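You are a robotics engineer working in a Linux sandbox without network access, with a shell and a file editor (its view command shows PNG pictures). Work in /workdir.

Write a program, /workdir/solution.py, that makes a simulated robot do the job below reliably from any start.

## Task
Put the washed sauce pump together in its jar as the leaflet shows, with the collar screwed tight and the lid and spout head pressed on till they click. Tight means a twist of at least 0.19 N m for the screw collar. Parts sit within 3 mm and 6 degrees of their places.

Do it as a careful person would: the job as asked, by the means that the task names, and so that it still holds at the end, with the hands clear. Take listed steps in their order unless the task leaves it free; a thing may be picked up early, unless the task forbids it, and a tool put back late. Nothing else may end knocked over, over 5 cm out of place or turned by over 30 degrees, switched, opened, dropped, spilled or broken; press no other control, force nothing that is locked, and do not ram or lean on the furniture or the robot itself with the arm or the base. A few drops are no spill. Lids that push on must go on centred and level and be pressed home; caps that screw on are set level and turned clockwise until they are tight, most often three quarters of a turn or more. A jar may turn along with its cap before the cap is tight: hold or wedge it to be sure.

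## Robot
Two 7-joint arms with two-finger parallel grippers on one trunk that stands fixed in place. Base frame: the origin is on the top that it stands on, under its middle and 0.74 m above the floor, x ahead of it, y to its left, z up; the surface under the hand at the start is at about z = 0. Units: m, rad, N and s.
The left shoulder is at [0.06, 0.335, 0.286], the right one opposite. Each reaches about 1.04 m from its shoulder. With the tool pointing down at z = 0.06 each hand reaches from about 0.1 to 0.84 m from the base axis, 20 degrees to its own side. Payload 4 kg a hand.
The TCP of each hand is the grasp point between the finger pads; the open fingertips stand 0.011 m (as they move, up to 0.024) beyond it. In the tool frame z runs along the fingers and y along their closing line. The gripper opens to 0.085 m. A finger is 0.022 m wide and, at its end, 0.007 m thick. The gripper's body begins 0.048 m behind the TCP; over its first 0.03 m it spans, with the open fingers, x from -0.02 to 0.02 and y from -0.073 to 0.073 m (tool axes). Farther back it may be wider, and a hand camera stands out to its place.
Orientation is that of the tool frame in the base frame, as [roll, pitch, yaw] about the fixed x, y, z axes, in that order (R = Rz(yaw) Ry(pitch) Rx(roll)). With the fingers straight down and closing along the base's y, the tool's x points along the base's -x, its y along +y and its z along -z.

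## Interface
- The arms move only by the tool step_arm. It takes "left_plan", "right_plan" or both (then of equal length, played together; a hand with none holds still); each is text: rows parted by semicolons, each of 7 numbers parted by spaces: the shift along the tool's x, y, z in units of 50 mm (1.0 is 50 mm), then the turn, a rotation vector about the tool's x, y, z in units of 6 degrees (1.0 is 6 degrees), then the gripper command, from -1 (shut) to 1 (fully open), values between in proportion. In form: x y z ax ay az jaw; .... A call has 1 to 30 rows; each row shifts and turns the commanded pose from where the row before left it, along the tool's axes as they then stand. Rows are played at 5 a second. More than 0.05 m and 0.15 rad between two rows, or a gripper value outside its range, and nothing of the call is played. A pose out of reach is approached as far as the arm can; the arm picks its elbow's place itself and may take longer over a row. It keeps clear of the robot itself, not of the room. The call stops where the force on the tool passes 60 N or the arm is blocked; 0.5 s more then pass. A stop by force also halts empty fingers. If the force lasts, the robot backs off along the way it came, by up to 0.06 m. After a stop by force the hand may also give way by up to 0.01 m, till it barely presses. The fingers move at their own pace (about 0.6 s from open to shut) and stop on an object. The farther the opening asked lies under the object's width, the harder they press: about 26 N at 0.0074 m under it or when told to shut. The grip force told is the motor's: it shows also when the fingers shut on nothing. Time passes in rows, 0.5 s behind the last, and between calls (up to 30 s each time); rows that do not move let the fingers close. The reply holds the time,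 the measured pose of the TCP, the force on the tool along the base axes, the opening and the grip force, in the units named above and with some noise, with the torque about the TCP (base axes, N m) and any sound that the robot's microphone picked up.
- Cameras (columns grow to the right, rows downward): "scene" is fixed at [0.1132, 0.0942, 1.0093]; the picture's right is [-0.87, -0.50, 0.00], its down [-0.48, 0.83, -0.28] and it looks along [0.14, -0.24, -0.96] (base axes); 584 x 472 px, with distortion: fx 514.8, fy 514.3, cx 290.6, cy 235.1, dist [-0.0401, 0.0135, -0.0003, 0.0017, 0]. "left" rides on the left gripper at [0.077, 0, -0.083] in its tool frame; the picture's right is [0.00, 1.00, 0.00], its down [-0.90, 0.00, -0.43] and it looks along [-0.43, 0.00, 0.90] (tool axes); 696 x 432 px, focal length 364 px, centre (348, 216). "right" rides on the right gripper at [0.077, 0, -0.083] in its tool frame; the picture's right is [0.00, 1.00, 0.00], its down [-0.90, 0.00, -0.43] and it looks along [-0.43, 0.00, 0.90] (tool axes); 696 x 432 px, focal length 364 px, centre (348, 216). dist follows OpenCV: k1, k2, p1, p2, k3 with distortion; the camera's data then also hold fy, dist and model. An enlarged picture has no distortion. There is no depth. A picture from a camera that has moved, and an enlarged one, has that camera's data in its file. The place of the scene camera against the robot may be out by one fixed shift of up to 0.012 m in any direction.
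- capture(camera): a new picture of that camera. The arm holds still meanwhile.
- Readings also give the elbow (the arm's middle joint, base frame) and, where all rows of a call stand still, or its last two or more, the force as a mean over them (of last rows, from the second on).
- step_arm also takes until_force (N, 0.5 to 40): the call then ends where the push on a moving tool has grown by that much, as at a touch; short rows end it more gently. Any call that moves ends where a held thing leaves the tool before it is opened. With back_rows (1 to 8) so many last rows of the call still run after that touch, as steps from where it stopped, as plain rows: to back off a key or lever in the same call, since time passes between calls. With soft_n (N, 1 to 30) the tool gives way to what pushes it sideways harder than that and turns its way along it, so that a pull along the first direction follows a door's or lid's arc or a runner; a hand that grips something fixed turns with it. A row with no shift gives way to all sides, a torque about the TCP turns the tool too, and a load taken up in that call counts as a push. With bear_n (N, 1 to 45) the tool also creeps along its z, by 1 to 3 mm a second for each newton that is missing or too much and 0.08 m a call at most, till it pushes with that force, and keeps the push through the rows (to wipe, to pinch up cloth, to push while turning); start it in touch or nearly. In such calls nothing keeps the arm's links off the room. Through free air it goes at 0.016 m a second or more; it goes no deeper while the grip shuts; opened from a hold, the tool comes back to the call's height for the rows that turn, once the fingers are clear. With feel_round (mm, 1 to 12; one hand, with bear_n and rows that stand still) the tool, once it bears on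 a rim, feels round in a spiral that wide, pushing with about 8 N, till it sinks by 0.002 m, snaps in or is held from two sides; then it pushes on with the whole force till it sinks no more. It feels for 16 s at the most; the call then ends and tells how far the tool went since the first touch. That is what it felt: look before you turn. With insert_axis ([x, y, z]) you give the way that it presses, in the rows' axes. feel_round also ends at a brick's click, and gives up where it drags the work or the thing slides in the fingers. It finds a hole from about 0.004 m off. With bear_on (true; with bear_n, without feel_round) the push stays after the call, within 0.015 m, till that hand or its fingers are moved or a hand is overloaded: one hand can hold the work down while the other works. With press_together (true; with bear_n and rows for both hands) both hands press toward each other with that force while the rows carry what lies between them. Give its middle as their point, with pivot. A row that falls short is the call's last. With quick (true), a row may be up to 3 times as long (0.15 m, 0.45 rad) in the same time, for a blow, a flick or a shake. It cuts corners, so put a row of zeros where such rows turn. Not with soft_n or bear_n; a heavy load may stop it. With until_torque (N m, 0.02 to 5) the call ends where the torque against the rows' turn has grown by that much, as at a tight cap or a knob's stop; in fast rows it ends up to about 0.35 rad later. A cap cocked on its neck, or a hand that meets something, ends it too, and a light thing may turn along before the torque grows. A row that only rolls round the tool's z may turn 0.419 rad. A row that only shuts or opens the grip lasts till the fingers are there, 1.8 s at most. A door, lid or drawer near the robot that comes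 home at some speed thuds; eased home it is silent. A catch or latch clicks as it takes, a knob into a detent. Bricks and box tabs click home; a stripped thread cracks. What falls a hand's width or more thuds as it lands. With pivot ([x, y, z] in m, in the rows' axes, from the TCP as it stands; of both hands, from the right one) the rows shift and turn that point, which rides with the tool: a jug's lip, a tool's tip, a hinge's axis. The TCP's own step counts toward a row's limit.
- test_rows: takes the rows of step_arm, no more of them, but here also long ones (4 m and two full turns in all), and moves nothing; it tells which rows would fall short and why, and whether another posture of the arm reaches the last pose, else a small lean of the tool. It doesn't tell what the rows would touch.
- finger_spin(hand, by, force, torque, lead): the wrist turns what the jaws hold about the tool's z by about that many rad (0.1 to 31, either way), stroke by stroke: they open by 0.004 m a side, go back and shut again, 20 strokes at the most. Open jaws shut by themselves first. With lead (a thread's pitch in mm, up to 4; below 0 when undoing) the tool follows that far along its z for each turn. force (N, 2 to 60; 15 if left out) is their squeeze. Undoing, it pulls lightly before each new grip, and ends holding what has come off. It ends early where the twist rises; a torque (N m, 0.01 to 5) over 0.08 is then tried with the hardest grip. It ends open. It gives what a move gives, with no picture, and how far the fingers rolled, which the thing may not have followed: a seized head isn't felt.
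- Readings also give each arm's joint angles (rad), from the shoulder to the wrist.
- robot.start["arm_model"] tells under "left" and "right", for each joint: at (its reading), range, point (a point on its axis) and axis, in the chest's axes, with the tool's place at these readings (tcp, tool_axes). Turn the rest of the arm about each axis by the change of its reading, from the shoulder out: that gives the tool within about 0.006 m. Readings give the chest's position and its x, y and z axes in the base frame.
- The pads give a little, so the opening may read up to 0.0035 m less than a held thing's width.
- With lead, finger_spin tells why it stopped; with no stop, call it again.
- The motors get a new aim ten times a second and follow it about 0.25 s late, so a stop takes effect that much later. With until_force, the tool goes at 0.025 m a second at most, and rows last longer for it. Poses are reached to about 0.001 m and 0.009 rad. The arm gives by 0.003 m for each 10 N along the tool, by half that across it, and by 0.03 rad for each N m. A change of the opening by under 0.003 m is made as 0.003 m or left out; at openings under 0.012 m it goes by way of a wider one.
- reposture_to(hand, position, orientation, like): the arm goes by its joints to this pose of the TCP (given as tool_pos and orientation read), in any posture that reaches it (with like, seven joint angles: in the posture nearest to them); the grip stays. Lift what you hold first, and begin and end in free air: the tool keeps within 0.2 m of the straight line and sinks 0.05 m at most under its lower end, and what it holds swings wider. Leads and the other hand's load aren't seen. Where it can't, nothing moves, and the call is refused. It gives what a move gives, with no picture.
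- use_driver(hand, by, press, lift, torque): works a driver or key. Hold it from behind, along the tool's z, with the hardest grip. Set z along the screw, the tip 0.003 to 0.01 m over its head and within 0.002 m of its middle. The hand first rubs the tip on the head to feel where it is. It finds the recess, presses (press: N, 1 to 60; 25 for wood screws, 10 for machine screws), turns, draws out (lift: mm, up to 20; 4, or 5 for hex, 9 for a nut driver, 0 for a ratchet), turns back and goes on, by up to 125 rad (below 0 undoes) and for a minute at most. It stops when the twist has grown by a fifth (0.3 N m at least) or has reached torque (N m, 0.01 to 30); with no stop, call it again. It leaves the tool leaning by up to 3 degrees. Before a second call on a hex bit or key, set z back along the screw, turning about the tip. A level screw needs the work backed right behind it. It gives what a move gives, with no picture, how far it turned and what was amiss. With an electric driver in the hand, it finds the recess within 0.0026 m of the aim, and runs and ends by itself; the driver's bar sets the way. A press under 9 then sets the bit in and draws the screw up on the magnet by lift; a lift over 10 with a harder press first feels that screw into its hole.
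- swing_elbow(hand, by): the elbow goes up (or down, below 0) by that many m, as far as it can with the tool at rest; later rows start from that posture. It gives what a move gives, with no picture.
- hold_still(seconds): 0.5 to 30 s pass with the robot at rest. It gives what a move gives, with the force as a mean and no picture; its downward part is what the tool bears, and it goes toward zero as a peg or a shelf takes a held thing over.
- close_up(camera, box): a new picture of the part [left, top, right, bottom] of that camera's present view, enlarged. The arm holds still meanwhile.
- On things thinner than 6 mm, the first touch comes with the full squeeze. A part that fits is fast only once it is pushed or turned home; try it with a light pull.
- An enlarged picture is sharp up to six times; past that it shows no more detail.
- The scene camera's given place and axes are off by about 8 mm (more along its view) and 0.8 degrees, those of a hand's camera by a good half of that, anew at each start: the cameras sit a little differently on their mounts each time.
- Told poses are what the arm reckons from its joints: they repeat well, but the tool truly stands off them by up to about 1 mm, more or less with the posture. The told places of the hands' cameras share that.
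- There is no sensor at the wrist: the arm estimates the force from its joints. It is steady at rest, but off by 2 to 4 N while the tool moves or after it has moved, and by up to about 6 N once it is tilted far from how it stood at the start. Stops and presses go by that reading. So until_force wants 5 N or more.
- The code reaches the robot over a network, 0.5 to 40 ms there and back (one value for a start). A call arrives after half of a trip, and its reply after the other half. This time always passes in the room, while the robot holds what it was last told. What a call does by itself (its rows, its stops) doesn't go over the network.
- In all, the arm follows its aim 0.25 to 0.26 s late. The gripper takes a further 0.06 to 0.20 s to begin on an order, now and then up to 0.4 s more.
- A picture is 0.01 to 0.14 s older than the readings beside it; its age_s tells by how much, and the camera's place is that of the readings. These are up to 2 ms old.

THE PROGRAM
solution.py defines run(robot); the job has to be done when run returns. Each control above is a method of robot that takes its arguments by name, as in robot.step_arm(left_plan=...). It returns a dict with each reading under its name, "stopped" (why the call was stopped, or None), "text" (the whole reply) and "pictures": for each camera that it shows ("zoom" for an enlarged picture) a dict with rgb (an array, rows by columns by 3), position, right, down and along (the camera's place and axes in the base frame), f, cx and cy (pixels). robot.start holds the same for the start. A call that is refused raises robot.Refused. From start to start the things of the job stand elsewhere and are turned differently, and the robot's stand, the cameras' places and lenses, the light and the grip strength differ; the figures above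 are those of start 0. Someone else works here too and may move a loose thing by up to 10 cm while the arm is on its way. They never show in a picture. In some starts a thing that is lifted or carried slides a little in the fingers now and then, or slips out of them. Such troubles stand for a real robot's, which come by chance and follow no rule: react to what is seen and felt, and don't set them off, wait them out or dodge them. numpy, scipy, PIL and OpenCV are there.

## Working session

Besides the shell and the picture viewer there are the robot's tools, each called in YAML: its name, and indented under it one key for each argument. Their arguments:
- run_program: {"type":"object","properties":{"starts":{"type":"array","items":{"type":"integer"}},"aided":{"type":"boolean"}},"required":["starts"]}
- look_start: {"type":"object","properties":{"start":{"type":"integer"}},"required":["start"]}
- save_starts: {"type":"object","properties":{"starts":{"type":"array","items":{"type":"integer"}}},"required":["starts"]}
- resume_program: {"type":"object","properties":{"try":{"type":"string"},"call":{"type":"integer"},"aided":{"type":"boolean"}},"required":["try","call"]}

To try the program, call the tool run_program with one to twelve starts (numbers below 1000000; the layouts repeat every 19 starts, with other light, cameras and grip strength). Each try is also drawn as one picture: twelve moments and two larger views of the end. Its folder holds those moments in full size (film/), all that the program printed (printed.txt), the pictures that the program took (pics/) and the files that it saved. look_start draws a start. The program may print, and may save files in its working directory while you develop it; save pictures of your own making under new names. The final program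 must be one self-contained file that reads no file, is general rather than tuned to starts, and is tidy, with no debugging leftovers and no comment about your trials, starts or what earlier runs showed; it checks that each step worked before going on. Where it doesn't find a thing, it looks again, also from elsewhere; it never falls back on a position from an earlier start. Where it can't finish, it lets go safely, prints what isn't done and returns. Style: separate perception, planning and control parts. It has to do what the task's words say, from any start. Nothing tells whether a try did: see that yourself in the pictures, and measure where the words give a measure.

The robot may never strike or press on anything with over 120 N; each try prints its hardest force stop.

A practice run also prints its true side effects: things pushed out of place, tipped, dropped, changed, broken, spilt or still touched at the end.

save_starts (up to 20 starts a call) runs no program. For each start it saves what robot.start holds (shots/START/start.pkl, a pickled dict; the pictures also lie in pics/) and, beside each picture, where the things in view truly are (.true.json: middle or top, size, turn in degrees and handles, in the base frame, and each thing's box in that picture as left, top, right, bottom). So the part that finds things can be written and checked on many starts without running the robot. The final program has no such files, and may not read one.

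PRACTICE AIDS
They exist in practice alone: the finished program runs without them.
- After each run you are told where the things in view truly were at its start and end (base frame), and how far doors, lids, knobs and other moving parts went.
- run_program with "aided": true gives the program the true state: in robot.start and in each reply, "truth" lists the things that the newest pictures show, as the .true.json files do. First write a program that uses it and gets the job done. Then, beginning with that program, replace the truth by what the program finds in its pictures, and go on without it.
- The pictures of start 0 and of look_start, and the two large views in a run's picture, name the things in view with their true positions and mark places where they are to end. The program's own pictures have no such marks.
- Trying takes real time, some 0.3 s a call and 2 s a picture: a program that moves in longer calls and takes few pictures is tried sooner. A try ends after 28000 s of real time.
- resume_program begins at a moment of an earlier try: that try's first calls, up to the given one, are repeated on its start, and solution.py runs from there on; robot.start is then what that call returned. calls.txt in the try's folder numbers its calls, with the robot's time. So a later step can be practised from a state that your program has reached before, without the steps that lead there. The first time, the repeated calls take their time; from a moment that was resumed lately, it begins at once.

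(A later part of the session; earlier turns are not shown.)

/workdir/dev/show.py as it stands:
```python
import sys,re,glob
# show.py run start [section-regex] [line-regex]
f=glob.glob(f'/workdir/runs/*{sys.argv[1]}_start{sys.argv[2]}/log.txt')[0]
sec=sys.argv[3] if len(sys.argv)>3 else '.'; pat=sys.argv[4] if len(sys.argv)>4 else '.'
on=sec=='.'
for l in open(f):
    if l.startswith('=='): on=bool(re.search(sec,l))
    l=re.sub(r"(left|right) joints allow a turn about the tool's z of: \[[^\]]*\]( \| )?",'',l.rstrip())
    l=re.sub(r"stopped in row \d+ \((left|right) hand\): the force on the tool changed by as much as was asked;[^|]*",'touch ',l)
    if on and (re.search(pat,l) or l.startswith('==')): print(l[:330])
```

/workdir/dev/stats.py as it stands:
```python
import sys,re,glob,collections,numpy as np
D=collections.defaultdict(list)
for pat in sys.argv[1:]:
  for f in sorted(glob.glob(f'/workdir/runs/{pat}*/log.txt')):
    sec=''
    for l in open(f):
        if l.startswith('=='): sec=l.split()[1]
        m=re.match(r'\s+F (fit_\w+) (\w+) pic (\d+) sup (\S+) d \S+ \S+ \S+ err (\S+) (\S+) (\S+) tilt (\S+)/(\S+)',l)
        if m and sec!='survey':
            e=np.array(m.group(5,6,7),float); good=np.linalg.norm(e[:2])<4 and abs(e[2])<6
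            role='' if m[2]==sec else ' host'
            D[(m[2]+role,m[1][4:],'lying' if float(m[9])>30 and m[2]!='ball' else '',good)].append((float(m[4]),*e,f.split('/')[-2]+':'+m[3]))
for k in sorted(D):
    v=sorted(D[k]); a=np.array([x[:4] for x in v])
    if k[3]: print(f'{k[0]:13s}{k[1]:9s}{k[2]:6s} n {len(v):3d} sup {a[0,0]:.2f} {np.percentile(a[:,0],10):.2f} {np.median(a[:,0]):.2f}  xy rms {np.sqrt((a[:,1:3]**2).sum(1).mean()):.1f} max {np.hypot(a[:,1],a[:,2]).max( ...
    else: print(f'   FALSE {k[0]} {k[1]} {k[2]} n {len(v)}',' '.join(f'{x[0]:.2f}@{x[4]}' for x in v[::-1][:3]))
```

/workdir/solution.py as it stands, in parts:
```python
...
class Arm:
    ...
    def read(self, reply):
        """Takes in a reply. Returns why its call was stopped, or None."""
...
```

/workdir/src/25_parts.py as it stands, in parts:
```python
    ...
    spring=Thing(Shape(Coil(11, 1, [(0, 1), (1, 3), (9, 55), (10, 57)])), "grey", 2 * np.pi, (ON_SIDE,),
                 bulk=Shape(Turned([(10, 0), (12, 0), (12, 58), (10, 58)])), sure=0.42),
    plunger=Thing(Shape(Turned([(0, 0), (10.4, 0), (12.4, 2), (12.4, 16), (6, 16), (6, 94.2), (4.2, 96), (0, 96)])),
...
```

```bash
cd /workdir && cat src/80_job.py
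```

```text
class Assembly:
    """Puts the parts in, one by one, and looks after each step whether it has worked."""
    ROUNDS = 16             # of looking and acting, for one part
    HOVER = 0.05            # a hand stops this far over its goal to look
    CARRY_STEP = 0.015
    HOME = 2.3 * MM         # a part that is seen or felt this near its seat counts as home
    SQUARE = 0.045          # a part that is seen turned by less than this counts as square to the jar
    TIGHT = 0.28            # N m

    def __init__(self, bench):
        self.bench, self.tried = bench, []
        self.grasp, self.hold, self.source = None, None, None
        self.lid_gap = 0.0      # how far over its seat the lid has clicked in; it lifts all later parts

    @property
    def arm(self):
        return self.bench.arm

    def install(self, part):
        """Does for the part whatever its state calls for, over and over, till it is home."""
        self.bench.sounds.clear()
        self.tried.clear()
        troubled = False
        for _ in range(self.ROUNDS):
            try:
                if troubled:
                    self.let_go()
                    self.bench.locate_stack()
                troubled = False
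                if self.advance(part):
                    return self.bench.add_to_stack(part)
            except Trouble as trouble:
                print(f"{part.name}: {trouble}")
                troubled = True
        raise DeadEnd(f"the {part.name} would not go in")

    def advance(self, part):
        """Looks where the part is and takes it one step further. Returns whether it is home."""
        bench = self.bench
        if not bench.find_threaded(part):
            bench.locate(part.name)
            bench.review([bench.look()], part.name, "leaflet")
        elif self.drive_home(part):
            return True
        pose, options, obstacles = self.situation(part)
        if is_standing(pose):
            plan, carry_out = plan_insertion(part, pose, options, obstacles, bench.poses["jar"], bench.top), self.insert
        else:
            plan, carry_out = plan_righting(part, pose, options, obstacles), self.rearrange
        if plan:
            carry_out(part, *plan)
        else:
            self.make_room(part)
        return False

    def situation(self, part):
        """The part's pose, the grasps for it that have not been tried yet, and what stands round it."""
        pose, obstacles = self.bench.poses[part.name], self.bench.obstacles(part.name)
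        options = grasps(part, pose, obstacles)
        return pose, [grasp for grasp in options if not any(map(grasp.is_like, self.tried))] or options, obstacles

    def make_room(self, part):
        """Shifts a part that cannot be dealt with where it lies, or else a loose one that hems it in."""
        bench = self.bench
        for mover in (part, *bench.neighbours(part)):
            if mover is not part:
                bench.locate(mover.name)
            plan = plan_shift(mover, *self.situation(mover))
            if plan:
                return self.rearrange(mover, *plan)
        bench.review(bench.tour(), part.name)
        raise Trouble("neither hand can take it where it lies")

    # Taking, carrying and putting down

    def pick(self, part, grasp):
        """Comes down on the part, looks once more that it is still there, and grips it."""
        bench, tool, pose = self.bench, grasp.tool, self.bench.poses[part.name]
        self.tried.append(grasp)
        bench.use(grasp.side)
        self.arm.set_fingers(grasp.opening)
        self.arm.travel(raised(tool, self.HOVER))
        for height in (self.HOVER, 0):
            self.arm.descend(raised(tool, height))
            seen = bench.measure(part.name, pose, 0.008 if height else 0.004)
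            if seen.support < part.thing.credible:
                raise Trouble("it is no longer where it was seen")
            shift = (transform(seen.pose, grasp.place * UP) - transform(pose, grasp.place * UP)) * (1, 1, 0)
            tool, pose = shifted(tool, shift), seen.pose if height else shifted(pose, shift)
            bench.place(part.name, pose)
        self.arm.move(tool, step=2 * MM)
        self.arm.set_fingers(0)
        self.arm.settle()
        self.grasp, self.source, self.hold = grasp, tool, inverse(self.arm.pose) @ pose
        self.check_hold(part)

    def check_hold(self, part):
        self.bench.poses[part.name] = self.arm.pose @ self.hold
        if not self.arm.holds(self.grasp.width):
            raise Trouble("it is not between the fingers")

    def carry(self, part, goal):
        """Takes the held part up, across and down to the tool's goal."""
        path = route(self.arm.side, raised(self.arm.aim, 0.03), goal, loaded_hand(self.grasp, self.hold),
                     self.bench.obstacles(part.name))
        if path:
            self.arm.move(*path, step=self.CARRY_STEP)
            self.arm.descend(goal, self.CARRY_STEP)
        else:
            self.arm.travel(goal)
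        self.check_hold(part)

    def measure_hold(self, part):
        """Looks how the part sits between the fingers. The glints on a polished one would only mislead."""
        self.arm.settle()
        self.check_hold(part)
        if not part.covers:
            guess = self.arm.pose @ self.hold
            pads = self.arm.pose @ make_pose((fingertip(self.grasp.width) - PAD) * UP)
            fit = fit_held(part.thing, guess, self.bench.zoom(part.name, guess, 0.015), pads)
            if fit.support < part.thing.credible:
                raise Trouble("it does not sit between the fingers as it should")
            self.hold = inverse(self.arm.pose) @ fit.pose
            self.bench.poses[part.name] = fit.pose

    def open_fingers(self):
        grasp, self.grasp = self.grasp, None
        self.bench.poses[grasp.part.name] = self.arm.pose @ self.hold
        self.arm.set_fingers(grasp.opening)

    def release(self, part):
        """Opens the fingers and draws them up past the part."""
        self.open_fingers()
        top = part.thing.shape.heights(self.bench.poses[part.name])[1]
        self.arm.move(raised(self.arm.aim, max(top + self.HOVER - self.arm.aim[2, 3], 0.02)), step=self.CARRY_STEP)

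    def put_down(self, part, tool):
        """Carries the part to where the tool's pose lets it rest on the table, and leaves it there."""
        self.carry(part, raised(tool, 0.03))
        spare = lowest_point(tool, hand_boxes(self.grasp.width) + hand_boxes(self.grasp.opening)) - 2 * MM
        self.arm.feel(raised(tool, -np.clip(spare, 0, 6 * MM)), 6, step=2 * MM)
        self.release(part)

    def let_go(self):
        """After trouble: puts back what is still held, and brings the hand up into free air."""
        if self.grasp and self.arm.holds(self.grasp.width):
            try:
                self.put_down(self.grasp.part, self.source)
            except Trouble as trouble:
                print(f"It cannot be put back: {trouble}")
        if self.grasp:
            self.open_fingers()
        self.arm.rise()

    def rearrange(self, part, grasp, tool):
        self.pick(part, grasp)
        self.put_down(part, tool)

    # Putting in

    def find_mouth(self, part):
        """Looks, from where the hand is, where the top of the part's host stands."""
        bench, host = self.bench, THINGS[part.host]
        fit = bench.measure(part.host, bench.poses[part.host], 0.005)
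        if fit.support < host.credible:
            raise Trouble(f"the {part.host} is not where it was")
        if host.period:
            bench.place(part.host, fit.pose)
        return host.top(fit.pose)

    def line_up(self, part, mouth):
        """The tool's pose that has the held part upright under its host's mouth, with its bottom at z = 0."""
        self.measure_hold(part)
        mouth = mouth if part.hides_host else self.find_mouth(part)
        yaw = yaw_of(self.arm.pose @ self.hold)
        if part.snaps:
            yaw += wrap(yaw_of(self.bench.poses["jar"]) - yaw, np.pi / 2)
        return upright(*mouth[:2], 0, yaw) @ inverse(self.hold)

    def insert(self, part, grasp, tool):
        """Fetches a standing part and lowers it into or onto the parts before it."""
        bench, mouth = self.bench, None
        if part.hides_host:
            bench.use(grasp.side)
            self.arm.set_fingers(Arm.WIDEST)
            self.arm.travel(raised(tool, self.HOVER))
            mouth = self.find_mouth(part)
        self.pick(part, grasp)
        tool, hover = raised(tool, -(tool @ self.hold)[2, 3]), bench.top + self.HOVER
        self.carry(part, raised(tool, hover))
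        for _ in range(3):
            planned, tool = tool, self.line_up(part, mouth)
            if distance(planned, tool) > 4 * MM or angle_between(planned, tool) > 0.1:
                self.arm.move(raised(tool, hover), step=5 * MM)
                tool = self.line_up(part, mouth)
            if self.lower(part, tool):
                return self.release(part)
            self.arm.move(raised(tool, hover), step=self.CARRY_STEP)
        raise Trouble(f"it does not go onto the {part.host}")

    def lower(self, part, tool):
        """Lowers the held part as far as it goes and the fingers have room. Returns whether it has gone in."""
        arm, bench = self.arm, self.bench
        mouth = THINGS[part.host].shape.heights(bench.poses[part.host])[1]
        ready = raised(tool, mouth + 4 * MM)
        arm.move(raised(tool, bench.top + 0.015), step=0.01)
        if self.meets(part, ready) is not None:
            return False
        arm.trim(ready)
        hand = hand_boxes(self.grasp.width) + hand_boxes(self.grasp.opening)
        reach = mouth + 4 * MM - part.seat + (8 if part.snaps else 2) * MM
        bottom = raised(arm.aim, -lowest_release(ready, hand, bench.obstacles(part.name), reach))
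        height = self.meets(part, bottom)
        for twist in (0.2, -0.4):
            if height is not None and part.seat + 0.01 < height < mouth - 5 * MM and not part.snaps:
                bottom, eased = turned(bottom, twist, bench.poses[part.name][:3, 3]), raised(arm.aim, 0.012)
                arm.move(eased, raised(bottom, eased[2, 3] - bottom[2, 3]), step=5 * MM)
                height = self.meets(part, bottom)
        gone_in = not part.snaps if height is None else height < max(mouth - 5 * MM, part.seat + 4 * MM)
        if gone_in and part.snaps:
            arm.feel(bottom, 22, step=MM)
        return gone_in

    def meets(self, part, tool):
        """Feels its way to the tool's pose. Returns the height at which the held part is stopped, or None."""
        touched = self.arm.feel(tool, 8, step=3 * MM)
        self.check_hold(part)
        return self.bench.poses[part.name][2, 3] if touched else None

    # Driving home

    def awaits_click(self, part):
        """Whether the part has yet to click, or something has popped out again."""
        return self.bench.sounds[-1] == "pop" if self.bench.sounds else part.snaps

    def drive_home(self, part):
        """Presses or screws down a part that sits on the axis. Returns whether it is then home."""
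        highest = part.home + self.lid_gap + self.HOME
        if part.thread:
            self.screw_down(part)
        elif not part.snaps and self.bench.poses[part.name][2, 3] < highest:
            return True
        height = self.press(part, 28 if part.snaps else 15)
        if self.awaits_click(part):
            height = self.press(part, 40)
        if part.thread and height > highest:
            self.unscrew(part)
        if height > highest or self.awaits_click(part):
            return False
        if part.name == "lid":
            self.lid_gap = max(height - part.home, 0)
        elif part.name == "spout":
            self.square_up(part)
        return True

    def square_up(self, part):
        """Turns the part about its axis till it is seen to be square to the jar."""
        bench = self.bench
        for _ in range(4):
            if not bench.find_threaded(part):
                break
            pose, jar = bench.poses[part.name], bench.poses["jar"]
            askew = wrap(yaw_of(pose) - yaw_of(jar), np.pi / 2)
            if abs(askew) < self.SQUARE:
                return
            plan = plan_insertion(part, *self.situation(part), jar, bench.top)
            if not plan:
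                break
            self.pick(part, plan[0])
            self.arm.move(turned(self.arm.aim, -askew, pose[:3, 3]), rest=2)
            self.release(part)
        raise Trouble("it is not seen to be square to the jar")

    def press(self, part, force):
        """Pushes the part down with the fingertips. Returns the height at which it is then felt to sit."""
        arm, pose = self.arm, self.bench.poses[part.name]
        tool = fingers_down(arm.side, arm.roll, part.thing.top(pose), fingertip(part.press) * UP)
        arm.set_fingers(part.press)
        arm.travel(raised(tool, 0.015))
        arm.feel(raised(tool, 5 * MM), 8)
        arm.feel(raised(tool, part.home - pose[2, 3] - force / 2 * MM), force, step=MM if force > 20 else 2 * MM)
        height = pose[2, 3] + arm.pose[2, 3] - tool[2, 3]
        arm.move(raised(tool, 0.04))
        return height

    def come_round(self, part):
        """Brings the open fingers round a part that sits on the axis."""
        arm, pose = self.arm, self.bench.poses[part.name]
        tool = fingers_down(arm.side, 0, pose[:3, 3] + part.hold * UP, fingertip(part.width) * UP)
        arm.set_fingers(part.width + 0.016)
        arm.travel(tool)
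        arm.trim(tool)

    def unscrew(self, part):
        """Undoes a part that has got tight too early, and leaves it loose on its neck."""
        self.come_round(part)
        self.arm.screw(-20, -3 * MM, 1.0)
        self.arm.set_fingers(part.width + 0.016)
        self.arm.move(raised(self.arm.aim, self.HOVER), step=self.CARRY_STEP)
        raise Trouble("it got tight before it was down")

    def screw_down(self, part):
        """Screws the part down, then feels in small steps that it is tight."""
        arm = self.arm
        self.come_round(part)
        if not any(arm.screw(20, 3 * MM, 0.25) for _ in range(3)):
            raise Trouble("it turns without getting tight")
        arm.move(turned(arm.aim, 0.6), turned(arm.aim, 0.55), rest=3)
        idle, twists = arm.twist, []
        arm.set_fingers(0)
        while len(twists) < 12 and not (len(twists) > 2 and np.mean(twists[-3:]) > self.TIGHT):
            arm.move(turned(arm.aim, -0.015), rest=3)
            twists.append(abs(arm.twist - idle))
        arm.set_fingers(part.width + 0.016)
        arm.move(raised(arm.aim, self.HOVER), step=self.CARRY_STEP)
        if np.mean(twists[-3:]) <= self.TIGHT:
            raise Trouble("it is not tight yet")


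def run(robot):
    bench = Bench(robot)
    assembly = Assembly(bench)
    try:
        bench.survey()
        for part in PARTS:
            assembly.install(part)
            print(f"The {part.name} is in.")
    except (Trouble, DeadEnd) as reason:
        missing = [part.name for part in PARTS if part.name not in bench.stack]
        print(f"Stopped: {reason}. Not put in: {', '.join(missing)}.")
    try:
        assembly.let_go()
        bench.arm.travel(lookouts(bench.side)[0])
    except Trouble as trouble:
        print(f"The hand is not back in its place: {trouble}")
```

```bash
cd /workdir && python3 - <<'E'
p='src/25_parts.py'
s=open(p).read()
s=s.replace("(10, 58)])), sure=0.42),","(10, 58)])), share=0.25, sure=0.42),")
open(p,'w').write(s)
E
grep -n "share" src/25_parts.py; cat dev/build.py; cat dev/hook.py; wc -l dev/spy.py; python3 dev/build.py dev/spy.py dev/hook.py; python3 -c "import ast;ast.parse(open('solution.py').read())"; awk 'length>120{print FILENAME": "FNR}' src/*.py; df -h /workdir | tail -1; du -sh runs
```

```text
15:    share: float = 0.5      # how much of it, at the least, shows its colour
98:                 bulk=Shape(Turned([(10, 0), (12, 0), (12, 58), (10, 58)])), share=0.25, sure=0.42),
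import glob,sys
# build.py [extra files...] -> solution.py
parts=[open(f).read() for f in sorted(glob.glob('/workdir/src/*.py'))]+[open(f).read() for f in sys.argv[1:]]
src='\n\n\n'.join(p.strip('\n') for p in parts)+'\n'
compile(src,'solution.py','exec')
open('/workdir/solution.py','w').write(src)
print(len(src.split('\n')),'lines')
# ---- development hooks: logging and comparison with the truth ----
import traceback
_S={}; EMPTY_LOOK=False
def _tr(name):
    R=_S['robot']; t=R.T.get(name)
    return t
def _err(name,pose):
    t=_tr(name)
    if t is None or pose is None: return ''
    th=THINGS[name]; c=th.middle(pose)
    if name=='leaflet': c=transform(pose,[0.0965,0,0.1325])
    e=(c-np.array(t['centre']))*1e3; s=f" err {e[0]:.1f} {e[1]:.1f} {e[2]:.1f} tilt {np.degrees(tilt_of(pose)):.1f}/{t['tilt']}"
    if th.period and name!='spring': s+=f" dyaw {np.degrees(wrap(yaw_of(pose)-np.radians(t['yaw']+(90 if name=='leaflet' else 0)),th.period)):.1f}"
    return s
def _name(thing): return next(n for n,t in THINGS.items() if t is thing)
_depth=[0]; _recs=[]
def _keep(kind,name,view,pose,fit,extra=None):
    sc=[(next((n for n,t in THINGS.items() if t.shape is sh or t.bulk is sh),'fix' if sh in(POST,TRUNK) else 'hand'),p) for sh,p in view.screens]
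    _recs.append(dict(kind=kind,name=name,pic=getattr(view,'pic',None),pose=view.pose,f=view.focal,c=view.centre+.5,tt=getattr(view,'tt',0),screens=sc,opening=getattr(view,'opening',None),guess=pose,fit=(fit.pose,fit.support) if fit else None,truth=_tr(name) if name else None,extra=extra))
def _wrap_fit(fn):
    def f(thing,guess,view,*a):
        _depth[0]+=1; t0=_time.process_time()
        try: r=fn(thing,guess,view,*a)
        finally: _depth[0]-=1
        if not _depth[0]:
            n=_name(thing); d=(thing.middle(r.pose)-thing.middle(guess))*1e3
            views=view if isinstance(view,list) else [view]; view=views[-1]
            for v in views[:-1]: _keep('first',n,v,guess,r,a)
            log(f"   F {fn.__name__} {n} pic {view.pic} sup {r.support:.2f} d {d[0]:.1f} {d[1]:.1f} {d[2]:.1f}{_err(n,r.pose)} cpu {_time.process_time()-t0:.1f}")
            _keep(fn.__name__,n,view,guess,r,a)
        return r
    return f
def _wrap_quiet(fn,show):
    def f(*a):
        _depth[0]+=1; t0=_time.process_time()
        try: r=fn(*a)
        finally: _depth[0]-=1
        if not _depth[0]: log('   F',fn.__name__,show(a,r),f'cpu {_time.process_time()-t0:.1f}')
        return r
    return f
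fit_resting=_wrap_fit(fit_resting); fit_held=_wrap_fit(fit_held); fit_loose=_wrap_fit(fit_loose); fit_threaded=_wrap_fit(fit_threaded)
scan=_wrap_quiet(scan,lambda a,r:f"{_name(a[0])} views {len(a[2])} "+' ; '.join(f'{x.support:.2f}'+(_err(_name(a[0]),x.pose) or str(x.pose[:3,3])) for x in r[:2]))
rate=_wrap_quiet(rate,lambda a,r:f"{_name(a[0])} "+(f'{r.support:.2f}' if r else '-'))
calibrate=_wrap_quiet(calibrate,lambda a,r:f"n {len(a[2])} sup {r[1].support:.2f} shift {r[0][:3,3]*1e3} rot {rotvec_of(r[0][:3,:3])*1e3}{_err('jar',r[1].pose)}")
_cal=calibrate
def calibrate(thing,guess,views):
    r=_cal(thing,guess,views)
    for v in views: _keep('calib','jar',v.corrected(r[0]),guess,r[1],r[0])
    return r
face_label=_wrap_quiet(face_label,lambda a,r:f"yaw {np.degrees(yaw_of(r)):.1f} true {(_tr('jar') or {}).get('yaw')}")
_plan=lambda a,r:f"{a[0].name} NONE of {len(a[2])}" if r is None else f"{a[0].name} {r[0].side} pitch {np.arccos(min(-r[0].tool[2,2],1)):.2f}/{np.arccos(min(-r[1][2,2],1)):.2f} cost {r[0].cost:.2f} open {r[0].opening:.3f} to {r[1][:3,3]}"
plan_insertion=_wrap_quiet(plan_insertion,_plan); plan_righting=_wrap_quiet(plan_righting,_plan); plan_shift=_wrap_quiet(plan_shift,_plan)
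_cd=covers_dark
def covers_dark(barrel,view,radius,height):
    def b(radius,height):
        circle=np.array([radius*heading(a)+height*UP for a in np.linspace(0,2*np.pi,48)]); return np.median(sample(view.picture.rgb,view.project(transform(barrel,circle))[None]))
    log(f'   F bore pic {view.pic} ball {b(.004,.006)/b(.013,.1):.2f} spring {b(.0113,.026)/b(.013,.1):.2f}'); _keep('bore','barrel',view,barrel,None)
    return _cd(barrel,view,radius,height)
_pf=Bench.past_fingers
def _past(self,view):
    view.pic=_S['robot'].npic; view.opening=self.arm.opening; view.tt=self.cameras[self.side].table_tint; v=_pf(self,view)
    if abs(view.focal-self.cameras[self.side].lens.focal)<1: _keep('wide',None,v,None,None,dict(_S['robot'].T))
    return v
Bench.past_fingers=_past
_inst=Assembly.install
def _install(self,part):
    log('==',part.name,f'real {_time.time()-_S["t0"]:.0f} cpu {_time.process_time():.0f}'); _S['robot'].watch=[part.name]; _S['asm']=self
    if part.name=='ball' and EMPTY_LOOK:
        keep=self.bench.poses.get('ball'); self.bench.poses['ball']=self.bench.poses['barrel']; log('EMPTY',self.bench.look_along_axis(part,self.arm.roll) is not None); self.bench.poses['ball']=keep
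    return _inst(self,part)
Assembly.install=_install
_press=Assembly.press
def _pr(self,part,force):
    h=_press(self,part,force); log(f'   F felt {part.name} force {force} off {(h-part.home)*1e3:.1f}'); return h
Assembly.press=_pr
_print=print
def print(*a):
    log('!!',*a)
    if 'is in' not in str(a[0]): _print(*a)
_run=run
def run(robot):
    _S['robot']=R=Spy(robot); _S['t0']=_time.time(); log('== survey')
    try: _run(R)
    except Exception: _print(traceback.format_exc()[-900:]); log(traceback.format_exc())
    log('== end',f'real {_time.time()-_S["t0"]:.0f} cpu {_time.process_time():.0f}')
    pickle.dump(_recs,open('fits.pkl','wb'))
50 dev/spy.py
2095 lines
/dev/vda        252G  5.7G   76G   8% /
4.3G	runs
```

run_program:
  starts: [57,56,55,52,61,62]
  aided: true

```text
start 57: the program ran to its end; ended at 1166 s after 572 calls; force stops 0; side effects: none; picture: runs/031_start57/film.png
truly, at the start (base frame, m): sauce jar middle [0.41, -0.096, 0.05], turned -88.0 degrees; pump barrel middle [0.349, -0.364, 0.061], turned -33.0 degrees; valve ball middle [0.395, 0.048, 0.009], turned 100.0 degrees; pump spring middle [0.468, -0.237, 0.029], turned -12.0 degrees; pump plunger middle [0.18, -0.252, 0.048], turned 142.0 degrees; guide bush middle [0.191, -0.399, 0.009], turned 133.0 degrees; portion ring middle [0.222, -0.081, 0.008], turned -18.0 degrees; jar lid middle [0.241, 0.066, 0.017], turned -13.0 degrees; screw collar middle [0.415, 0.256, 0.018], turned -153.0 degrees; spout head middle [0.417, 0.107, 0.016], turned -77.0 degrees; ball rest middle [0.309, -0.235, 0.01], turned -90.0 degrees; leaflet middle [0.677, -0.12, 0.133], turned -88.0 degrees
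truly, at the end (base frame, m): sauce jar middle [0.41, -0.096, 0.05], turned -88.0 degrees; pump plunger middle [0.41, -0.096, 0.146], turned 143.0 degrees; portion ring middle [0.41, -0.096, 0.158], turned -48.0 degrees; jar lid middle [0.41, -0.096, 0.109], turned 2.0 degrees; screw collar middle [0.41, -0.096, 0.132], turned -177.0 degrees; spout head middle [0.374, -0.097, 0.195], turned -88.0 degrees; ball rest middle [0.309, -0.235, 0.01], turned -90.0 degrees

start 56: the program ran to its end; ended at 1129 s after 548 calls; force stops 0; side effects: none; picture: runs/031_start56/film.png
truly, at the start (base frame, m): sauce jar middle [0.194, -0.018, 0.05], turned 175.0 degrees; pump barrel middle [0.331, -0.27, 0.061], turned -170.0 degrees; valve ball middle [0.352, -0.45, 0.009], turned -37.0 degrees; pump spring middle [0.408, -0.294, 0.029], turned 11.0 degrees; pump plunger middle [0.289, -0.176, 0.048], turned 52.0 degrees; guide bush middle [0.148, -0.275, 0.009], turned -27.0 degrees; portion ring middle [0.266, -0.3, 0.008], turned 130.0 degrees; jar lid middle [0.401, -0.091, 0.017], turned -175.0 degrees; screw collar middle [0.25, 0.176, 0.018], turned -154.0 degrees; spout head middle [0.382, 0.057, 0.016], turned 47.0 degrees; leaflet middle [0.592, -0.079, 0.133], turned -89.0 degrees; ball rest middle [0.259, -0.235, 0.01], turned -90.0 degrees
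truly, at the end (base frame, m): sauce jar middle [0.194, -0.018, 0.05], turned 175.0 degrees; portion ring middle [0.195, -0.017, 0.158], turned 160.0 degrees; jar lid middle [0.194, -0.018, 0.109], turned 175.0 degrees; screw collar middle [0.194, -0.018, 0.132], turned -176.0 degrees; spout head middle [0.198, 0.018, 0.196], turned 175.0 degrees; ball rest middle [0.259, -0.235, 0.01], turned -90.0 degrees

start 55: the program ran to its end; ended at 1156 s after 583 calls; force stops 0; side effects: none; picture: runs/031_start55/film.png
truly, at the start (base frame, m): sauce jar middle [0.363, 0.127, 0.05], turned -156.0 degrees; pump barrel middle [0.497, -0.033, 0.061], turned 18.0 degrees; valve ball middle [0.232, 0.195, 0.009], turned -68.0 degrees; pump spring middle [0.35, -0.355, 0.029], turned 26.0 degrees; pump plunger middle [0.386, -0.014, 0.048], turned 35.0 degrees; guide bush middle [0.193, -0.067, 0.009], turned -179.0 degrees; portion ring middle [0.51, 0.08, 0.008], turned 55.0 degrees; jar lid middle [0.465, 0.345, 0.017], turned 170.0 degrees; screw collar middle [0.519, 0.195, 0.018], turned -59.0 degrees; spout head middle [0.202, 0.36, 0.016], turned -56.0 degrees; ball rest middle [0.309, -0.085, 0.01], turned -90.0 degrees; leaflet middle [0.68, 0.04, 0.133], turned -91.0 degrees
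truly, at the end (base frame, m): sauce jar middle [0.405, 0.161, 0.05], turned -158.0 degrees; pump plunger middle [0.406, 0.161, 0.146], turned 65.0 degrees; portion ring middle [0.406, 0.161, 0.158], turned 53.0 degrees; jar lid middle [0.405, 0.161, 0.109], turned 112.0 degrees; screw collar middle [0.405, 0.161, 0.132], turned -85.0 degrees; spout head middle [0.392, 0.195, 0.195], turned -157.0 degrees

start 52: the program ran to its end; ended at 1079 s after 544 calls; force stops 0; side effects: none; picture: runs/031_start52/film.png
truly, at the start (base frame, m): sauce jar middle [0.373, 0.006, 0.05], turned -106.0 degrees; pump barrel middle [0.534, -0.05, 0.061], turned -59.0 degrees; valve ball middle [0.26, -0.317, 0.009], turned 60.0 degrees; pump spring middle [0.23, -0.077, 0.029], turned -23.0 degrees; pump plunger middle [0.152, -0.083, 0.048], turned 56.0 degrees; guide bush middle [0.495, -0.302, 0.009], turned 118.0 degrees; portion ring middle [0.363, -0.39, 0.008], turned 131.0 degrees; jar lid middle [0.312, 0.233, 0.017], turned -95.0 degrees; screw collar middle [0.444, 0.402, 0.018], turned 87.0 degrees; spout head middle [0.483, 0.272, 0.016], turned -156.0 degrees; ball rest middle [0.309, -0.135, 0.01], turned -90.0 degrees; leaflet middle [0.688, 0.005, 0.133], turned -90.0 degrees
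truly, at the end (base frame, m): sauce jar middle [0.373, 0.006, 0.05], turned -106.0 degrees; portion ring middle [0.373, 0.005, 0.16], turned -167.0 degrees; jar lid middle [0.373, 0.006, 0.11], turned -105.0 degrees; screw collar middle [0.373, 0.006, 0.133], turned 28.0 degrees; spout head middle [0.338, 0.015, 0.197], turned -105.0 degrees

start 61: the program ran to its end; ended at 1099 s after 548 calls; force stops 0; side effects: none; picture: runs/031_start61/film.png
truly, at the start (base frame, m): sauce jar middle [0.362, 0.089, 0.05], turned 86.0 degrees; pump barrel middle [0.417, -0.105, 0.061], turned 143.0 degrees; valve ball middle [0.291, -0.237, 0.009], turned 178.0 degrees; pump spring middle [0.542, -0.015, 0.029], turned -106.0 degrees; pump plunger middle [0.494, -0.191, 0.048], turned 116.0 degrees; guide bush middle [0.128, -0.061, 0.009], turned 56.0 degrees; portion ring middle [0.393, -0.307, 0.008], turned -178.0 degrees; jar lid middle [0.226, 0.257, 0.017], turned 179.0 degrees; screw collar middle [0.356, 0.32, 0.018], turned 156.0 degrees; spout head middle [0.473, 0.472, 0.016], turned 80.0 degrees; leaflet middle [0.673, 0.103, 0.133], turned -91.0 degrees; ball rest middle [0.309, -0.035, 0.01], turned -90.0 degrees
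truly, at the end (base frame, m): sauce jar middle [0.362, 0.089, 0.05], turned 86.0 degrees; portion ring middle [0.362, 0.088, 0.158], turned -118.0 degrees; jar lid middle [0.362, 0.089, 0.109], turned 176.0 degrees; screw collar middle [0.362, 0.089, 0.132], turned 120.0 degrees; spout head middle [0.398, 0.086, 0.196], turned 85.0 degrees

start 62: the program ran to its end; ended at 1104 s after 550 calls; force stops 0; side effects: none; picture: runs/031_start62/film.png
truly, at the start (base frame, m): sauce jar middle [0.332, 0.124, 0.05], turned -13.0 degrees; pump barrel middle [0.331, -0.139, 0.061], turned 112.0 degrees; valve ball middle [0.45, -0.239, 0.009], turned 40.0 degrees; pump spring middle [0.425, -0.159, 0.029], turned 99.0 degrees; pump plunger middle [0.18, -0.231, 0.048], turned 165.0 degrees; guide bush middle [0.172, -0.111, 0.009], turned -38.0 degrees; portion ring middle [0.478, -0.032, 0.008], turned -111.0 degrees; jar lid middle [0.339, 0.335, 0.017], turned -101.0 degrees; screw collar middle [0.483, 0.326, 0.018], turned -43.0 degrees; spout head middle [0.162, 0.226, 0.016], turned -173.0 degrees; leaflet middle [0.656, 0.098, 0.133], turned -88.0 degrees; ball rest middle [0.309, -0.035, 0.01], turned -90.0 degrees
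truly, at the end (base frame, m): sauce jar middle [0.332, 0.124, 0.05], turned -13.0 degrees; pump plunger middle [0.332, 0.124, 0.146], turned -168.0 degrees; portion ring middle [0.332, 0.124, 0.158], turned -110.0 degrees; jar lid middle [0.332, 0.124, 0.109], turned -103.0 degrees; screw collar middle [0.332, 0.124, 0.132], turned -67.0 degrees; spout head middle [0.323, 0.089, 0.196], turned -15.0 degrees
```

```bash
cd /workdir; python3 dev/stats.py 031 2>&1 | cut -c1-220 | head -60; for s in 57 56 55 52 61 62; do echo "--- $s"; grep -E '^\s*(!!|\*\*)' runs/031_start$s/log.txt | grep -v "is in" | cut -c1-160; done
```

```text
ball         loose           n   6 sup 0.73 0.77 0.81  xy rms 0.8 max 1.4 z -0.2 -0.1 -0.1  low 031_start57:249
ball         resting         n  12 sup 0.67 0.67 0.73  xy rms 0.5 max 0.9 z -0.9 -0.2 0.3  low 031_start61:231
barrel       held            n   6 sup 0.69 0.70 0.73  xy rms 0.7 max 1.0 z -1.4 -0.4 0.6  low 031_start57:225
barrel       loose           n   6 sup 0.83 0.83 0.85  xy rms 0.6 max 0.9 z -0.1 0.0 0.2  low 031_start57:208
barrel       resting         n  12 sup 0.69 0.70 0.79  xy rms 0.7 max 1.5 z -0.4 0.0 0.5  low 031_start52:180
barrel       threaded        n   6 sup 0.85 0.86 0.88  xy rms 1.4 max 2.4 z -0.7 1.7 3.2  low 031_start62:215
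barrel host  resting         n  18 sup 0.80 0.82 0.86  xy rms 0.5 max 1.0 z -0.5 0.0 0.4  low 031_start52:229
bush         held            n   6 sup 0.72 0.72 0.74  xy rms 0.7 max 1.2 z -1.8 -0.3 0.4  low 031_start55:400
bush         loose           n   6 sup 0.82 0.83 0.86  xy rms 0.9 max 1.7 z -0.5 -0.3 -0.1  low 031_start52:326
bush         resting         n  12 sup 0.85 0.86 0.90  xy rms 1.0 max 1.6 z -0.7 -0.2 0.2  low 031_start57:373
bush         threaded        n   6 sup 0.79 0.80 0.84  xy rms 1.1 max 1.8 z 0.5 1.3 2.6  low 031_start61:372
collar       held            n   6 sup 0.66 0.67 0.69  xy rms 0.3 max 0.5 z -1.0 -0.3 0.5  low 031_start62:397
collar       loose           n   6 sup 0.65 0.68 0.72  xy rms 0.6 max 0.9 z 0.0 0.0 0.1  low 031_start61:379
collar       resting         n  12 sup 0.64 0.65 0.76  xy rms 0.7 max 0.9 z -0.1 0.2 0.8  low 031_start61:386
collar       threaded        n   6 sup 0.64 0.65 0.71  xy rms 0.5 max 0.9 z -1.4 -0.2 0.7  low 031_start56:417
jar host     resting         n   6 sup 0.75 0.76 0.78  xy rms 0.6 max 0.9 z -1.3 -0.2 0.5  low 031_start52:121
lid          held            n   6 sup 0.70 0.71 0.74  xy rms 0.6 max 0.9 z -1.7 -0.2 0.5  low 031_start61:140
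lid          loose           n   6 sup 0.78 0.80 0.85  xy rms 0.6 max 0.9 z -0.6 0.0 0.5  low 031_start56:114
lid          resting         n  12 sup 0.73 0.73 0.77  xy rms 0.5 max 0.7 z -1.2 -0.2 0.5  low 031_start61:132
lid          threaded        n   6 sup 0.72 0.74 0.78  xy rms 0.6 max 1.0 z -1.0 -0.0 0.7  low 031_start56:154
lid host     resting         n  12 sup 0.77 0.77 0.81  xy rms 0.5 max 0.8 z -1.0 -0.2 0.2  low 031_start62:196
plunger      held            n   6 sup 0.59 0.60 0.62  xy rms 0.8 max 1.0 z -0.6 0.1 0.9  low 031_start56:312
plunger      loose           n   6 sup 0.77 0.77 0.79  xy rms 0.8 max 1.1 z -0.1 0.0 0.1  low 031_start61:298
plunger      resting         n  12 sup 0.65 0.72 0.78  xy rms 0.6 max 1.0 z -0.4 0.0 0.4  low 031_start57:333
plunger      threaded        n   6 sup 0.77 0.77 0.80  xy rms 0.9 max 1.4 z -0.7 0.7 2.0  low 031_start52:319
plunger host resting         n  18 sup 0.71 0.72 0.76  xy rms 0.7 max 1.2 z -0.8 -0.1 0.2  low 031_start52:496
ring         held            n   6 sup 0.71 0.71 0.73  xy rms 0.6 max 0.9 z -1.5 -0.4 0.7  low 031_start62:463
ring         loose           n   6 sup 0.87 0.88 0.91  xy rms 0.5 max 0.6 z 0.0 0.2 0.3  low 031_start61:446
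ring         resting         n  12 sup 0.78 0.82 0.89  xy rms 0.9 max 1.3 z -0.2 0.4 0.9  low 031_start57:481
ring         threaded        n   6 sup 0.85 0.86 0.89  xy rms 1.0 max 1.3 z 0.1 2.1 3.3  low 031_start61:479
spout        held            n   6 sup 0.61 0.64 0.69  xy rms 1.3 max 1.9 z -2.5 -1.2 0.4  low 031_start62:519
spout        loose           n   6 sup 0.73 0.73 0.77  xy rms 0.9 max 1.5 z -0.4 -0.3 -0.2  low 031_start61:494
spout        resting         n  12 sup 0.61 0.65 0.73  xy rms 1.0 max 1.5 z -2.5 -1.2 -0.4  low 031_start62:509
spout        threaded        n  12 sup 0.62 0.66 0.69  xy rms 0.6 max 0.9 z -1.9 -0.8 -0.2  low 031_start56:533
spring       loose           n   6 sup 0.59 0.59 0.62  xy rms 0.7 max 1.1 z 0.0 0.0 0.1  low 031_start52:250
spring       resting         n  12 sup 0.56 0.61 0.67  xy rms 1.2 max 2.5 z 0.1 0.2 0.3  low 031_start55:314
--- 57
--- 56
      ** slid barrel [ 1.   0.1 -0.7] tilt 0 2 Fz 0.7 z 0.1546
      ** moved plunger [0.194, -0.018, 0.146] 81.0 0 -> [0.195, -0.017, 0.148] 81.0 2
      ** moved plunger [0.195, -0.017, 0.148] 81.0 2 -> [0.195, -0.017, 0.146] 81.0 1
--- 55
      ** moved jar [0.363, 0.127, 0.05] -156.0 0 -> [0.366, 0.13, 0.05] -156.0 0
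      ** moved jar [0.366, 0.13, 0.05] -156.0 0 -> [0.405, 0.161, 0.05] -158.0 0
      ** moved plunger [0.405, 0.16, 0.146] 65.0 0 -> [0.406, 0.16, 0.147] 64.0 2
      ** shifted spout [0.393, 0.19, 0.199] -157.0 -> [0.391, 0.195, 0.199] -157.0 1 tool [0.4076, 0.1537, 0.2212]
      ** moved plunger [0.406, 0.159, 0.146] 64.0 3 -> [0.405, 0.161, 0.146] 65.0 0
      ** moved ring [0.406, 0.159, 0.158] 54.0 0 -> [0.406, 0.161, 0.158] 53.0 0
      ** moved plunger [0.405, 0.161, 0.146] 65.0 0 -> [0.407, 0.161, 0.146] 65.0 1
--- 52
      ** moved plunger [0.372, 0.006, 0.147] 28.0 0 -> [0.374, 0.005, 0.147] 28.0 1
      ** moved plunger [0.374, 0.005, 0.147] 28.0 1 -> [0.372, 0.006, 0.147] 28.0 0
--- 61
      ** slid ball [-0.2 -0.6 -2.1] tilt 1 1 Fz -0.6 z 0.2148
      ** moved ball [0.362, 0.089, 0.029] -133.0 8 -> [0.362, 0.089, 0.029] -134.0 5
      ** slid spout [-1.3  1.9 -0.1] tilt 0 1 Fz 0.2 z 0.2803
      ** moved plunger [0.362, 0.089, 0.146] 145.0 0 -> [0.362, 0.088, 0.148] 146.0 0
      ** moved plunger [0.362, 0.088, 0.148] 146.0 0 -> [0.363, 0.088, 0.146] 146.0 1
      ** shifted spout [0.398, 0.086, 0.195] 85.0 -> [0.4, 0.084, 0.195] 85.0 1 tool [0.3642, 0.0875, 0.235]
      ** shifted spout [0.4, 0.084, 0.195] 85.0 -> [0.398, 0.086, 0.196] 85.0 0 tool [0.362, 0.0892, 0.2745]
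--- 62
      ** slid ball [-0.3  0.3 -2. ] tilt 1 1 Fz 1.7 z 0.2161
      ** moved plunger [0.332, 0.123, 0.146] -168.0 0 -> [0.332, 0.125, 0.147] -168.0 1
      ** moved ring [0.332, 0.123, 0.158] -111.0 0 -> [0.332, 0.125, 0.158] -110.0 0
```

```bash
cd /workdir && python3 dev/show.py 031 55 'survey|lid' | cut -c1-170 | tail -90
```

```text
  147 hold r t283.1 p 330.0 0.1 380.1 F -0.4 -0.4 -1.1 Tz -0.040 w 85.2 g 0
  149 repo r t297.3 p 330.0 -100.6 380.1 F -0.1 0.1 -0.4 Tz 0.050 w 85.2 g 0
  150 hold r t298.3 p 330.0 -100.6 380.1 F -0.1 0.3 -0.5 Tz 0.050 w 85.2 g 0
  152 repo r t308.8 p 330.2 -440.5 380.5 F 0.2 -0.5 -1.0 Tz -0.320 w 85.2 g 0
  153 repo l t309.6 p 330.1 440.0 380.5 F 0.9 -2.2 -0.1 Tz 0.100 w 85.2 g 0
  154 hold l t310.7 p 330.1 440.0 380.5 F 0.7 -1.9 -0.1 Tz 0.090 w 85.2 g 0
  156 repo l t313.8 p 330.1 199.9 380.1 F 0.2 0.8 -1.2 Tz 0.190 w 85.2 g 0
  157 hold l t314.8 p 330.2 200.2 380.1 F 0.3 0.7 -1.3 Tz 0.200 w 85.2 g 0
  159 repo l t316.8 p 329.3 -0.4 379.2 F 0.9 0.3 -0.2 Tz 0.140 w 85.2 g 0
  160 hold l t317.9 p 329.6 0.3 379.3 F 0.6 -0.5 0.3 Tz 0.100 w 85.2 g 0
  162 repo l t332.0 p 329.6 100.0 379.6 F 0.6 0.4 -0.8 Tz 0.150 w 85.2 g 0
  163 hold l t333.1 p 329.5 100.2 379.9 F 0.3 0.3 -0.8 Tz 0.130 w 85.2 g 0
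   F scan leaflet views 8 0.61 err 1.5 3.9 -0.5 tilt 0.1/0 dyaw 0.6 ; 0.44 err 2.0 106.8 -0.5 tilt 0.1/0 dyaw 0.4 cpu 3.9
   F scan lid views 8 0.61 err -1.4 -0.2 -0.3 tilt 0.0/0 dyaw 0.3 cpu 6.9
   F scan spout views 8 0.61 err -1.6 -3.0 -0.1 tilt 0.1/0 dyaw 2.0 ; 0.47 err 28.5 54.4 -0.1 tilt 0.0/0 dyaw -125.1 cpu 3.0
   F scan bush views 8 0.78 err 0.5 -0.6 -0.5 tilt 0.0/0 cpu 1.3
   F scan ring views 8 0.65 err -0.7 0.1 0.1 tilt 0.0/0 cpu 1.7
   F scan collar views 8 0.64 err -1.3 0.1 -0.0 tilt 0.1/0 ; 0.16 err -11.1 -222.4 0.0 tilt 0.1/0 cpu 3.0
   F scan barrel views 8 0.61 err -0.2 -1.0 0.1 tilt 0.1/0 ; 0.13 err 155.3 -124.6 0.0 tilt 0.4/0 cpu 3.2
   F scan rest views 8 0.58 err 0.1 -0.2 -0.3 tilt 0.1/0 dyaw 2.1 cpu 9.0
   F scan spring views 8 0.33 err -0.1 2.7 0.0 tilt 0.0/0 ; 0.17 err 35.3 341.5 0.0 tilt 0.0/0 cpu 5.6
   F scan plunger views 8 0.37 err -1.1 -0.6 -0.0 tilt 0.1/0 ; 0.15 err 250.2 -143.2 0.0 tilt 0.0/0 cpu 3.6
   F scan ball views 8 0.37 err 0.3 0.2 -0.1 tilt 0.0/0 ; 0.18 err 126.3 -570.7 -0.0 tilt 0.0/0 cpu 3.3
   F face_label yaw -157.6 true -158.0 cpu 0.2
== lid real 263 cpu 63
  165 repo l t366.2 p 463.2 344.0 319.5 F 1.9 -1.0 -0.1 Tz -0.040 w 85.2 g 0  lid:465 345 17 y170 t0
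  166 hold l t367.2 p 463.2 343.9 319.7 F 2.0 -1.1 -0.2 Tz -0.040 w 85.2 g 0  lid:465 345 17 y170 t0
  168 repo l t373.7 p 546.7 392.2 320.1 F -0.5 -0.3 -0.3 Tz 0.090 w 85.2 g 0  lid:465 345 17 y170 t0
  169 hold l t374.7 p 546.7 392.2 320.2 F -0.5 -0.2 -0.1 Tz 0.100 w 85.2 g 0  lid:465 345 17 y170 t0
   F fit_loose lid pic 170 sup 0.88 d 1.3 0.4 -0.6 err -0.1 0.3 -0.6 tilt 0.1/0 dyaw 0.2 cpu 5.1
   F rate spout 0.62 cpu 0.2
   F rate bush - cpu 0.0
   F rate ring 0.76 cpu 0.1
   F rate collar 0.63 cpu 0.2
   F rate barrel 0.64 cpu 0.2
   F rate rest - cpu 0.0
   F rate spring 0.22 cpu 0.3
   F rate plunger - cpu 0.0
   F rate ball 0.31 cpu 0.1
   F plan_insertion lid left pitch 0.00/0.00 cost 0.06 open 0.064 to [0.4052 0.1607 0.1311] cpu 0.1
  172 step l t383.9 p 546.7 392.2 320.1 F -0.4 -0.3 -0.2 Tz 0.080 w 85.2 g 0  lid:465 345 17 y170 t0
  173 repo l t386.4 p 405.3 160.4 319.7 F 0.9 -0.6 0.6 Tz -0.010 w 85.2 g 0  lid:465 345 17 y170 t0
  174 step l t387.8 p 405.5 160.8 199.3 F -0.7 1.2 -0.7 Tz -0.030 w 85.2 g 0  lid:465 345 17 y170 t0
  175 step l t389.1 p 405.4 160.9 181.0 F 0.7 0.2 0.9 Tz 0.050 w 85.2 g 0 {'until_force': 10} lid:465 345 17 y170 t0
  176 hold l t390.1 p 405.4 160.9 181.3 F 0.6 0.0 0.8 Tz 0.050 w 85.2 g 0  lid:465 345 17 y170 t0
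   F fit_resting jar pic 177 sup 0.78 d 0.5 0.1 -0.3 err 0.7 -0.2 -1.3 tilt 0.0/0 dyaw 0.3 cpu 0.5
  178 step l t392.4 p 405.4 160.9 181.3 F 0.5 0.1 0.7 Tz 0.050 w 64.3 g 0  lid:465 345 17 y170 t0
  179 step l t394.0 p 404.8 161.1 320.1 F -0.6 0.8 -1.4 Tz -0.060 w 64.3 g 0  lid:465 345 17 y170 t0
  180 repo l t396.2 p 465.2 346.0 320.4 F 0.6 -1.3 -0.9 Tz 0.060 w 64.3 g 0  lid:465 345 17 y170 t0
  181 step l t397.5 p 465.0 345.1 200.0 F -0.1 -0.5 0.0 Tz 0.050 w 64.3 g 0  lid:465 345 17 y170 t0
  182 step l t402.7 p 464.7 345.2 89.2 F 0.9 0.2 0.7 Tz -0.010 w 64.3 g 0 {'until_force': 10} lid:465 345 17 y170 t0
  183 hold l t403.7 p 464.7 345.2 89.6 F 0.9 0.2 0.5 Tz -0.010 w 64.3 g 0  lid:465 345 17 y170 t0
   F fit_resting lid pic 184 sup 0.79 d 0.2 0.2 -0.4 err 0.0 0.5 -1.0 tilt 0.1/0 dyaw 0.2 cpu 0.5
  185 step l t407.0 p 464.9 344.8 40.2 F 0.1 -0.5 1.2 Tz 0.140 w 64.3 g 0 {'until_force': 10} lid:465 345 17 y170 t0
  186 hold l t408.0 p 464.8 344.9 40.2 F 0.2 -0.4 1.2 Tz 0.140 w 64.3 g 0  lid:465 345 17 y170 t0
   F fit_resting lid pic 187 sup 0.77 d 0.2 -0.2 -0.2 err 0.3 0.3 -1.2 tilt 0.2/0 dyaw 0.2 cpu 0.5
  188 step l t409.3 p 464.8 344.9 40.2 F 0.1 -0.6 1.1 Tz 0.140 w 64.3 g 0  lid:465 345 17 y170 t0
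  189 step l t411.2 p 464.9 344.9 40.2 F -0.5 -1.0 1.6 Tz 0.070 w 44.9 g 33  lid:465 345 17 y170 t0
  190 hold l t412.2 p 464.9 344.9 40.2 F -0.3 -0.2 0.9 Tz 0.160 w 44.9 g 34  lid:465 345 17 y170 t0
  191 step l t417.2 p 414.2 189.2 190.7 F -0.1 -0.8 0.2 Tz 0.200 w 44.9 g 34  lid:414 189 168 y121 t0
  192 step l t418.1 p 404.7 160.7 190.2 F 0.1 1.9 -1.4 Tz 0.030 w 44.9 g 34  lid:405 160 167 y112 t0
  193 hold l t419.2 p 404.7 160.6 190.9 F 0.3 2.1 -1.2 Tz 0.090 w 44.9 g 34  lid:405 160 168 y112 t0
   F fit_held lid pic 194 sup 0.73 d -0.1 -0.0 -0.4 err 0.2 0.3 -1.7 tilt 0.3/0 dyaw 0.6 cpu 0.6
  195 step l t421.2 p 404.3 160.6 155.3 F -0.1 -0.2 -1.5 Tz 0.020 w 44.9 g 34  lid:405 160 132 y112 t0
  196 step l t422.5 p 404.9 160.8 144.6 F -0.2 -1.3 -0.7 Tz 0.030 w 44.9 g 34 {'until_force': 8} lid:405 161 121 y112 t0
  197 hold l t423.5 p 405.0 160.7 144.9 F -0.2 -1.2 -0.8 Tz 0.030 w 44.9 g 34  lid:405 161 122 y112 t0
  198 step l t424.2 p 405.9 161.3 144.5 F 0.3 -0.9 -0.9 Tz 0.150 w 44.9 g 34  lid:406 161 121 y112 t0
  199 hold l t425.2 p 405.8 161.3 144.6 F 0.3 -0.8 -0.9 Tz 0.150 w 44.9 g 34  lid:406 161 121 y112 t0
  200 step l t426.0 p 405.1 160.7 144.2 F -0.7 -1.1 -0.7 Tz 0.060 w 44.9 g 34  lid:405 161 121 y112 t0
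  201 step l t427.7 p 405.0 160.9 133.4 F -0.9 -0.6 0.3 Tz -0.020 w 44.9 g 33 {'until_force': 8} lid:405 161 110 y112 t0 STOP touch
  202 step l t430.0 p 405.5 160.9 133.1 F -3.4 0.1 15.2 Tz -0.030 w 44.9 g 34 {'until_force': 22} lid:406 161 110 y112 t0
  203 step l t432.6 p 405.3 161.0 133.4 F 0.7 -1.7 0.2 Tz 0.020 w 64.8 g 0  lid:405 161 110 y112 t0
  204 step l t433.9 p 404.7 160.9 176.0 F 0.2 -0.3 -0.5 Tz 0.020 w 65.3 g 0  lid:405 161 110 y112 t0
  205 step l t435.5 p 404.5 161.5 320.4 F 1.2 0.4 -1.3 Tz -0.110 w 64.8 g 0  lid:405 161 110 y112 t0
  206 repo l t436.9 p 406.1 160.6 319.9 F -0.2 -0.4 -0.4 Tz -0.020 w 64.8 g 0  lid:405 161 110 y112 t0
  207 step l t438.2 p 405.4 160.5 199.9 F 1.0 -0.7 0.7 Tz -0.020 w 65.3 g 0  lid:405 161 110 y112 t0
  208 step l t439.3 p 405.5 160.7 185.6 F -0.4 0.1 0.3 Tz 0.070 w 64.8 g 0 {'until_force': 10} lid:405 161 110 y112 t0
  209 step l t441.0 p 405.4 160.7 185.5 F -0.4 0.3 0.3 Tz 0.070 w 84.7 g 0  lid:405 161 110 y112 t0
  210 hold l t442.1 p 405.4 160.7 185.6 F -0.5 0.2 0.3 Tz 0.070 w 84.7 g 0  lid:405 161 110 y112 t0
   F fit_threaded lid pic 211 sup 0.81 d -0.5 -0.1 -0.0 err 0.3 -0.3 -1.0 tilt 0.3/0 dyaw 0.3 cpu 0.8
  212 step l t445.0 p 405.4 160.7 185.6 F -0.7 0.2 0.1 Tz 0.080 w 31.9 g 0  lid:405 161 110 y112 t0
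  213 step l t446.5 p 405.5 160.8 320.7 F 0.0 0.2 -0.4 Tz 0.140 w 31.9 g 0  lid:405 161 110 y112 t0
  214 repo l t447.3 p 405.6 160.7 320.4 F 0.1 0.2 0.3 Tz 0.100 w 31.7 g 0  lid:405 161 110 y112 t0
  215 step l t448.6 p 405.5 160.2 200.0 F -0.4 -1.0 -0.5 Tz 0.060 w 31.7 g 0  lid:405 161 110 y112 t0
  216 step l t450.7 p 405.5 161.0 164.7 F 0.2 -0.6 0.2 Tz 0.090 w 31.7 g 0 {'until_force': 10} lid:405 161 110 y112 t0
  217 step l t451.6 p 405.2 160.9 154.0 F 0.2 -0.8 -1.1 Tz 0.110 w 31.7 g 0 {'until_force': 8} lid:405 161 110 y112 t0
  218 step l t455.7 p 406.0 160.4 149.6 F -1.9 1.7 2.1 Tz 0.080 w 31.9 g 0 {'until_force': 28} lid:405 161 109 y112 t0 STOP touch heard: snap
  219 step l t456.6 p 404.9 161.1 189.7 F 0.8 0.8 -0.4 Tz 0.060 w 31.9 g 0  lid:405 161 109 y112 t0
   F felt lid force 28 off -0.1
!! The lid is in.
```

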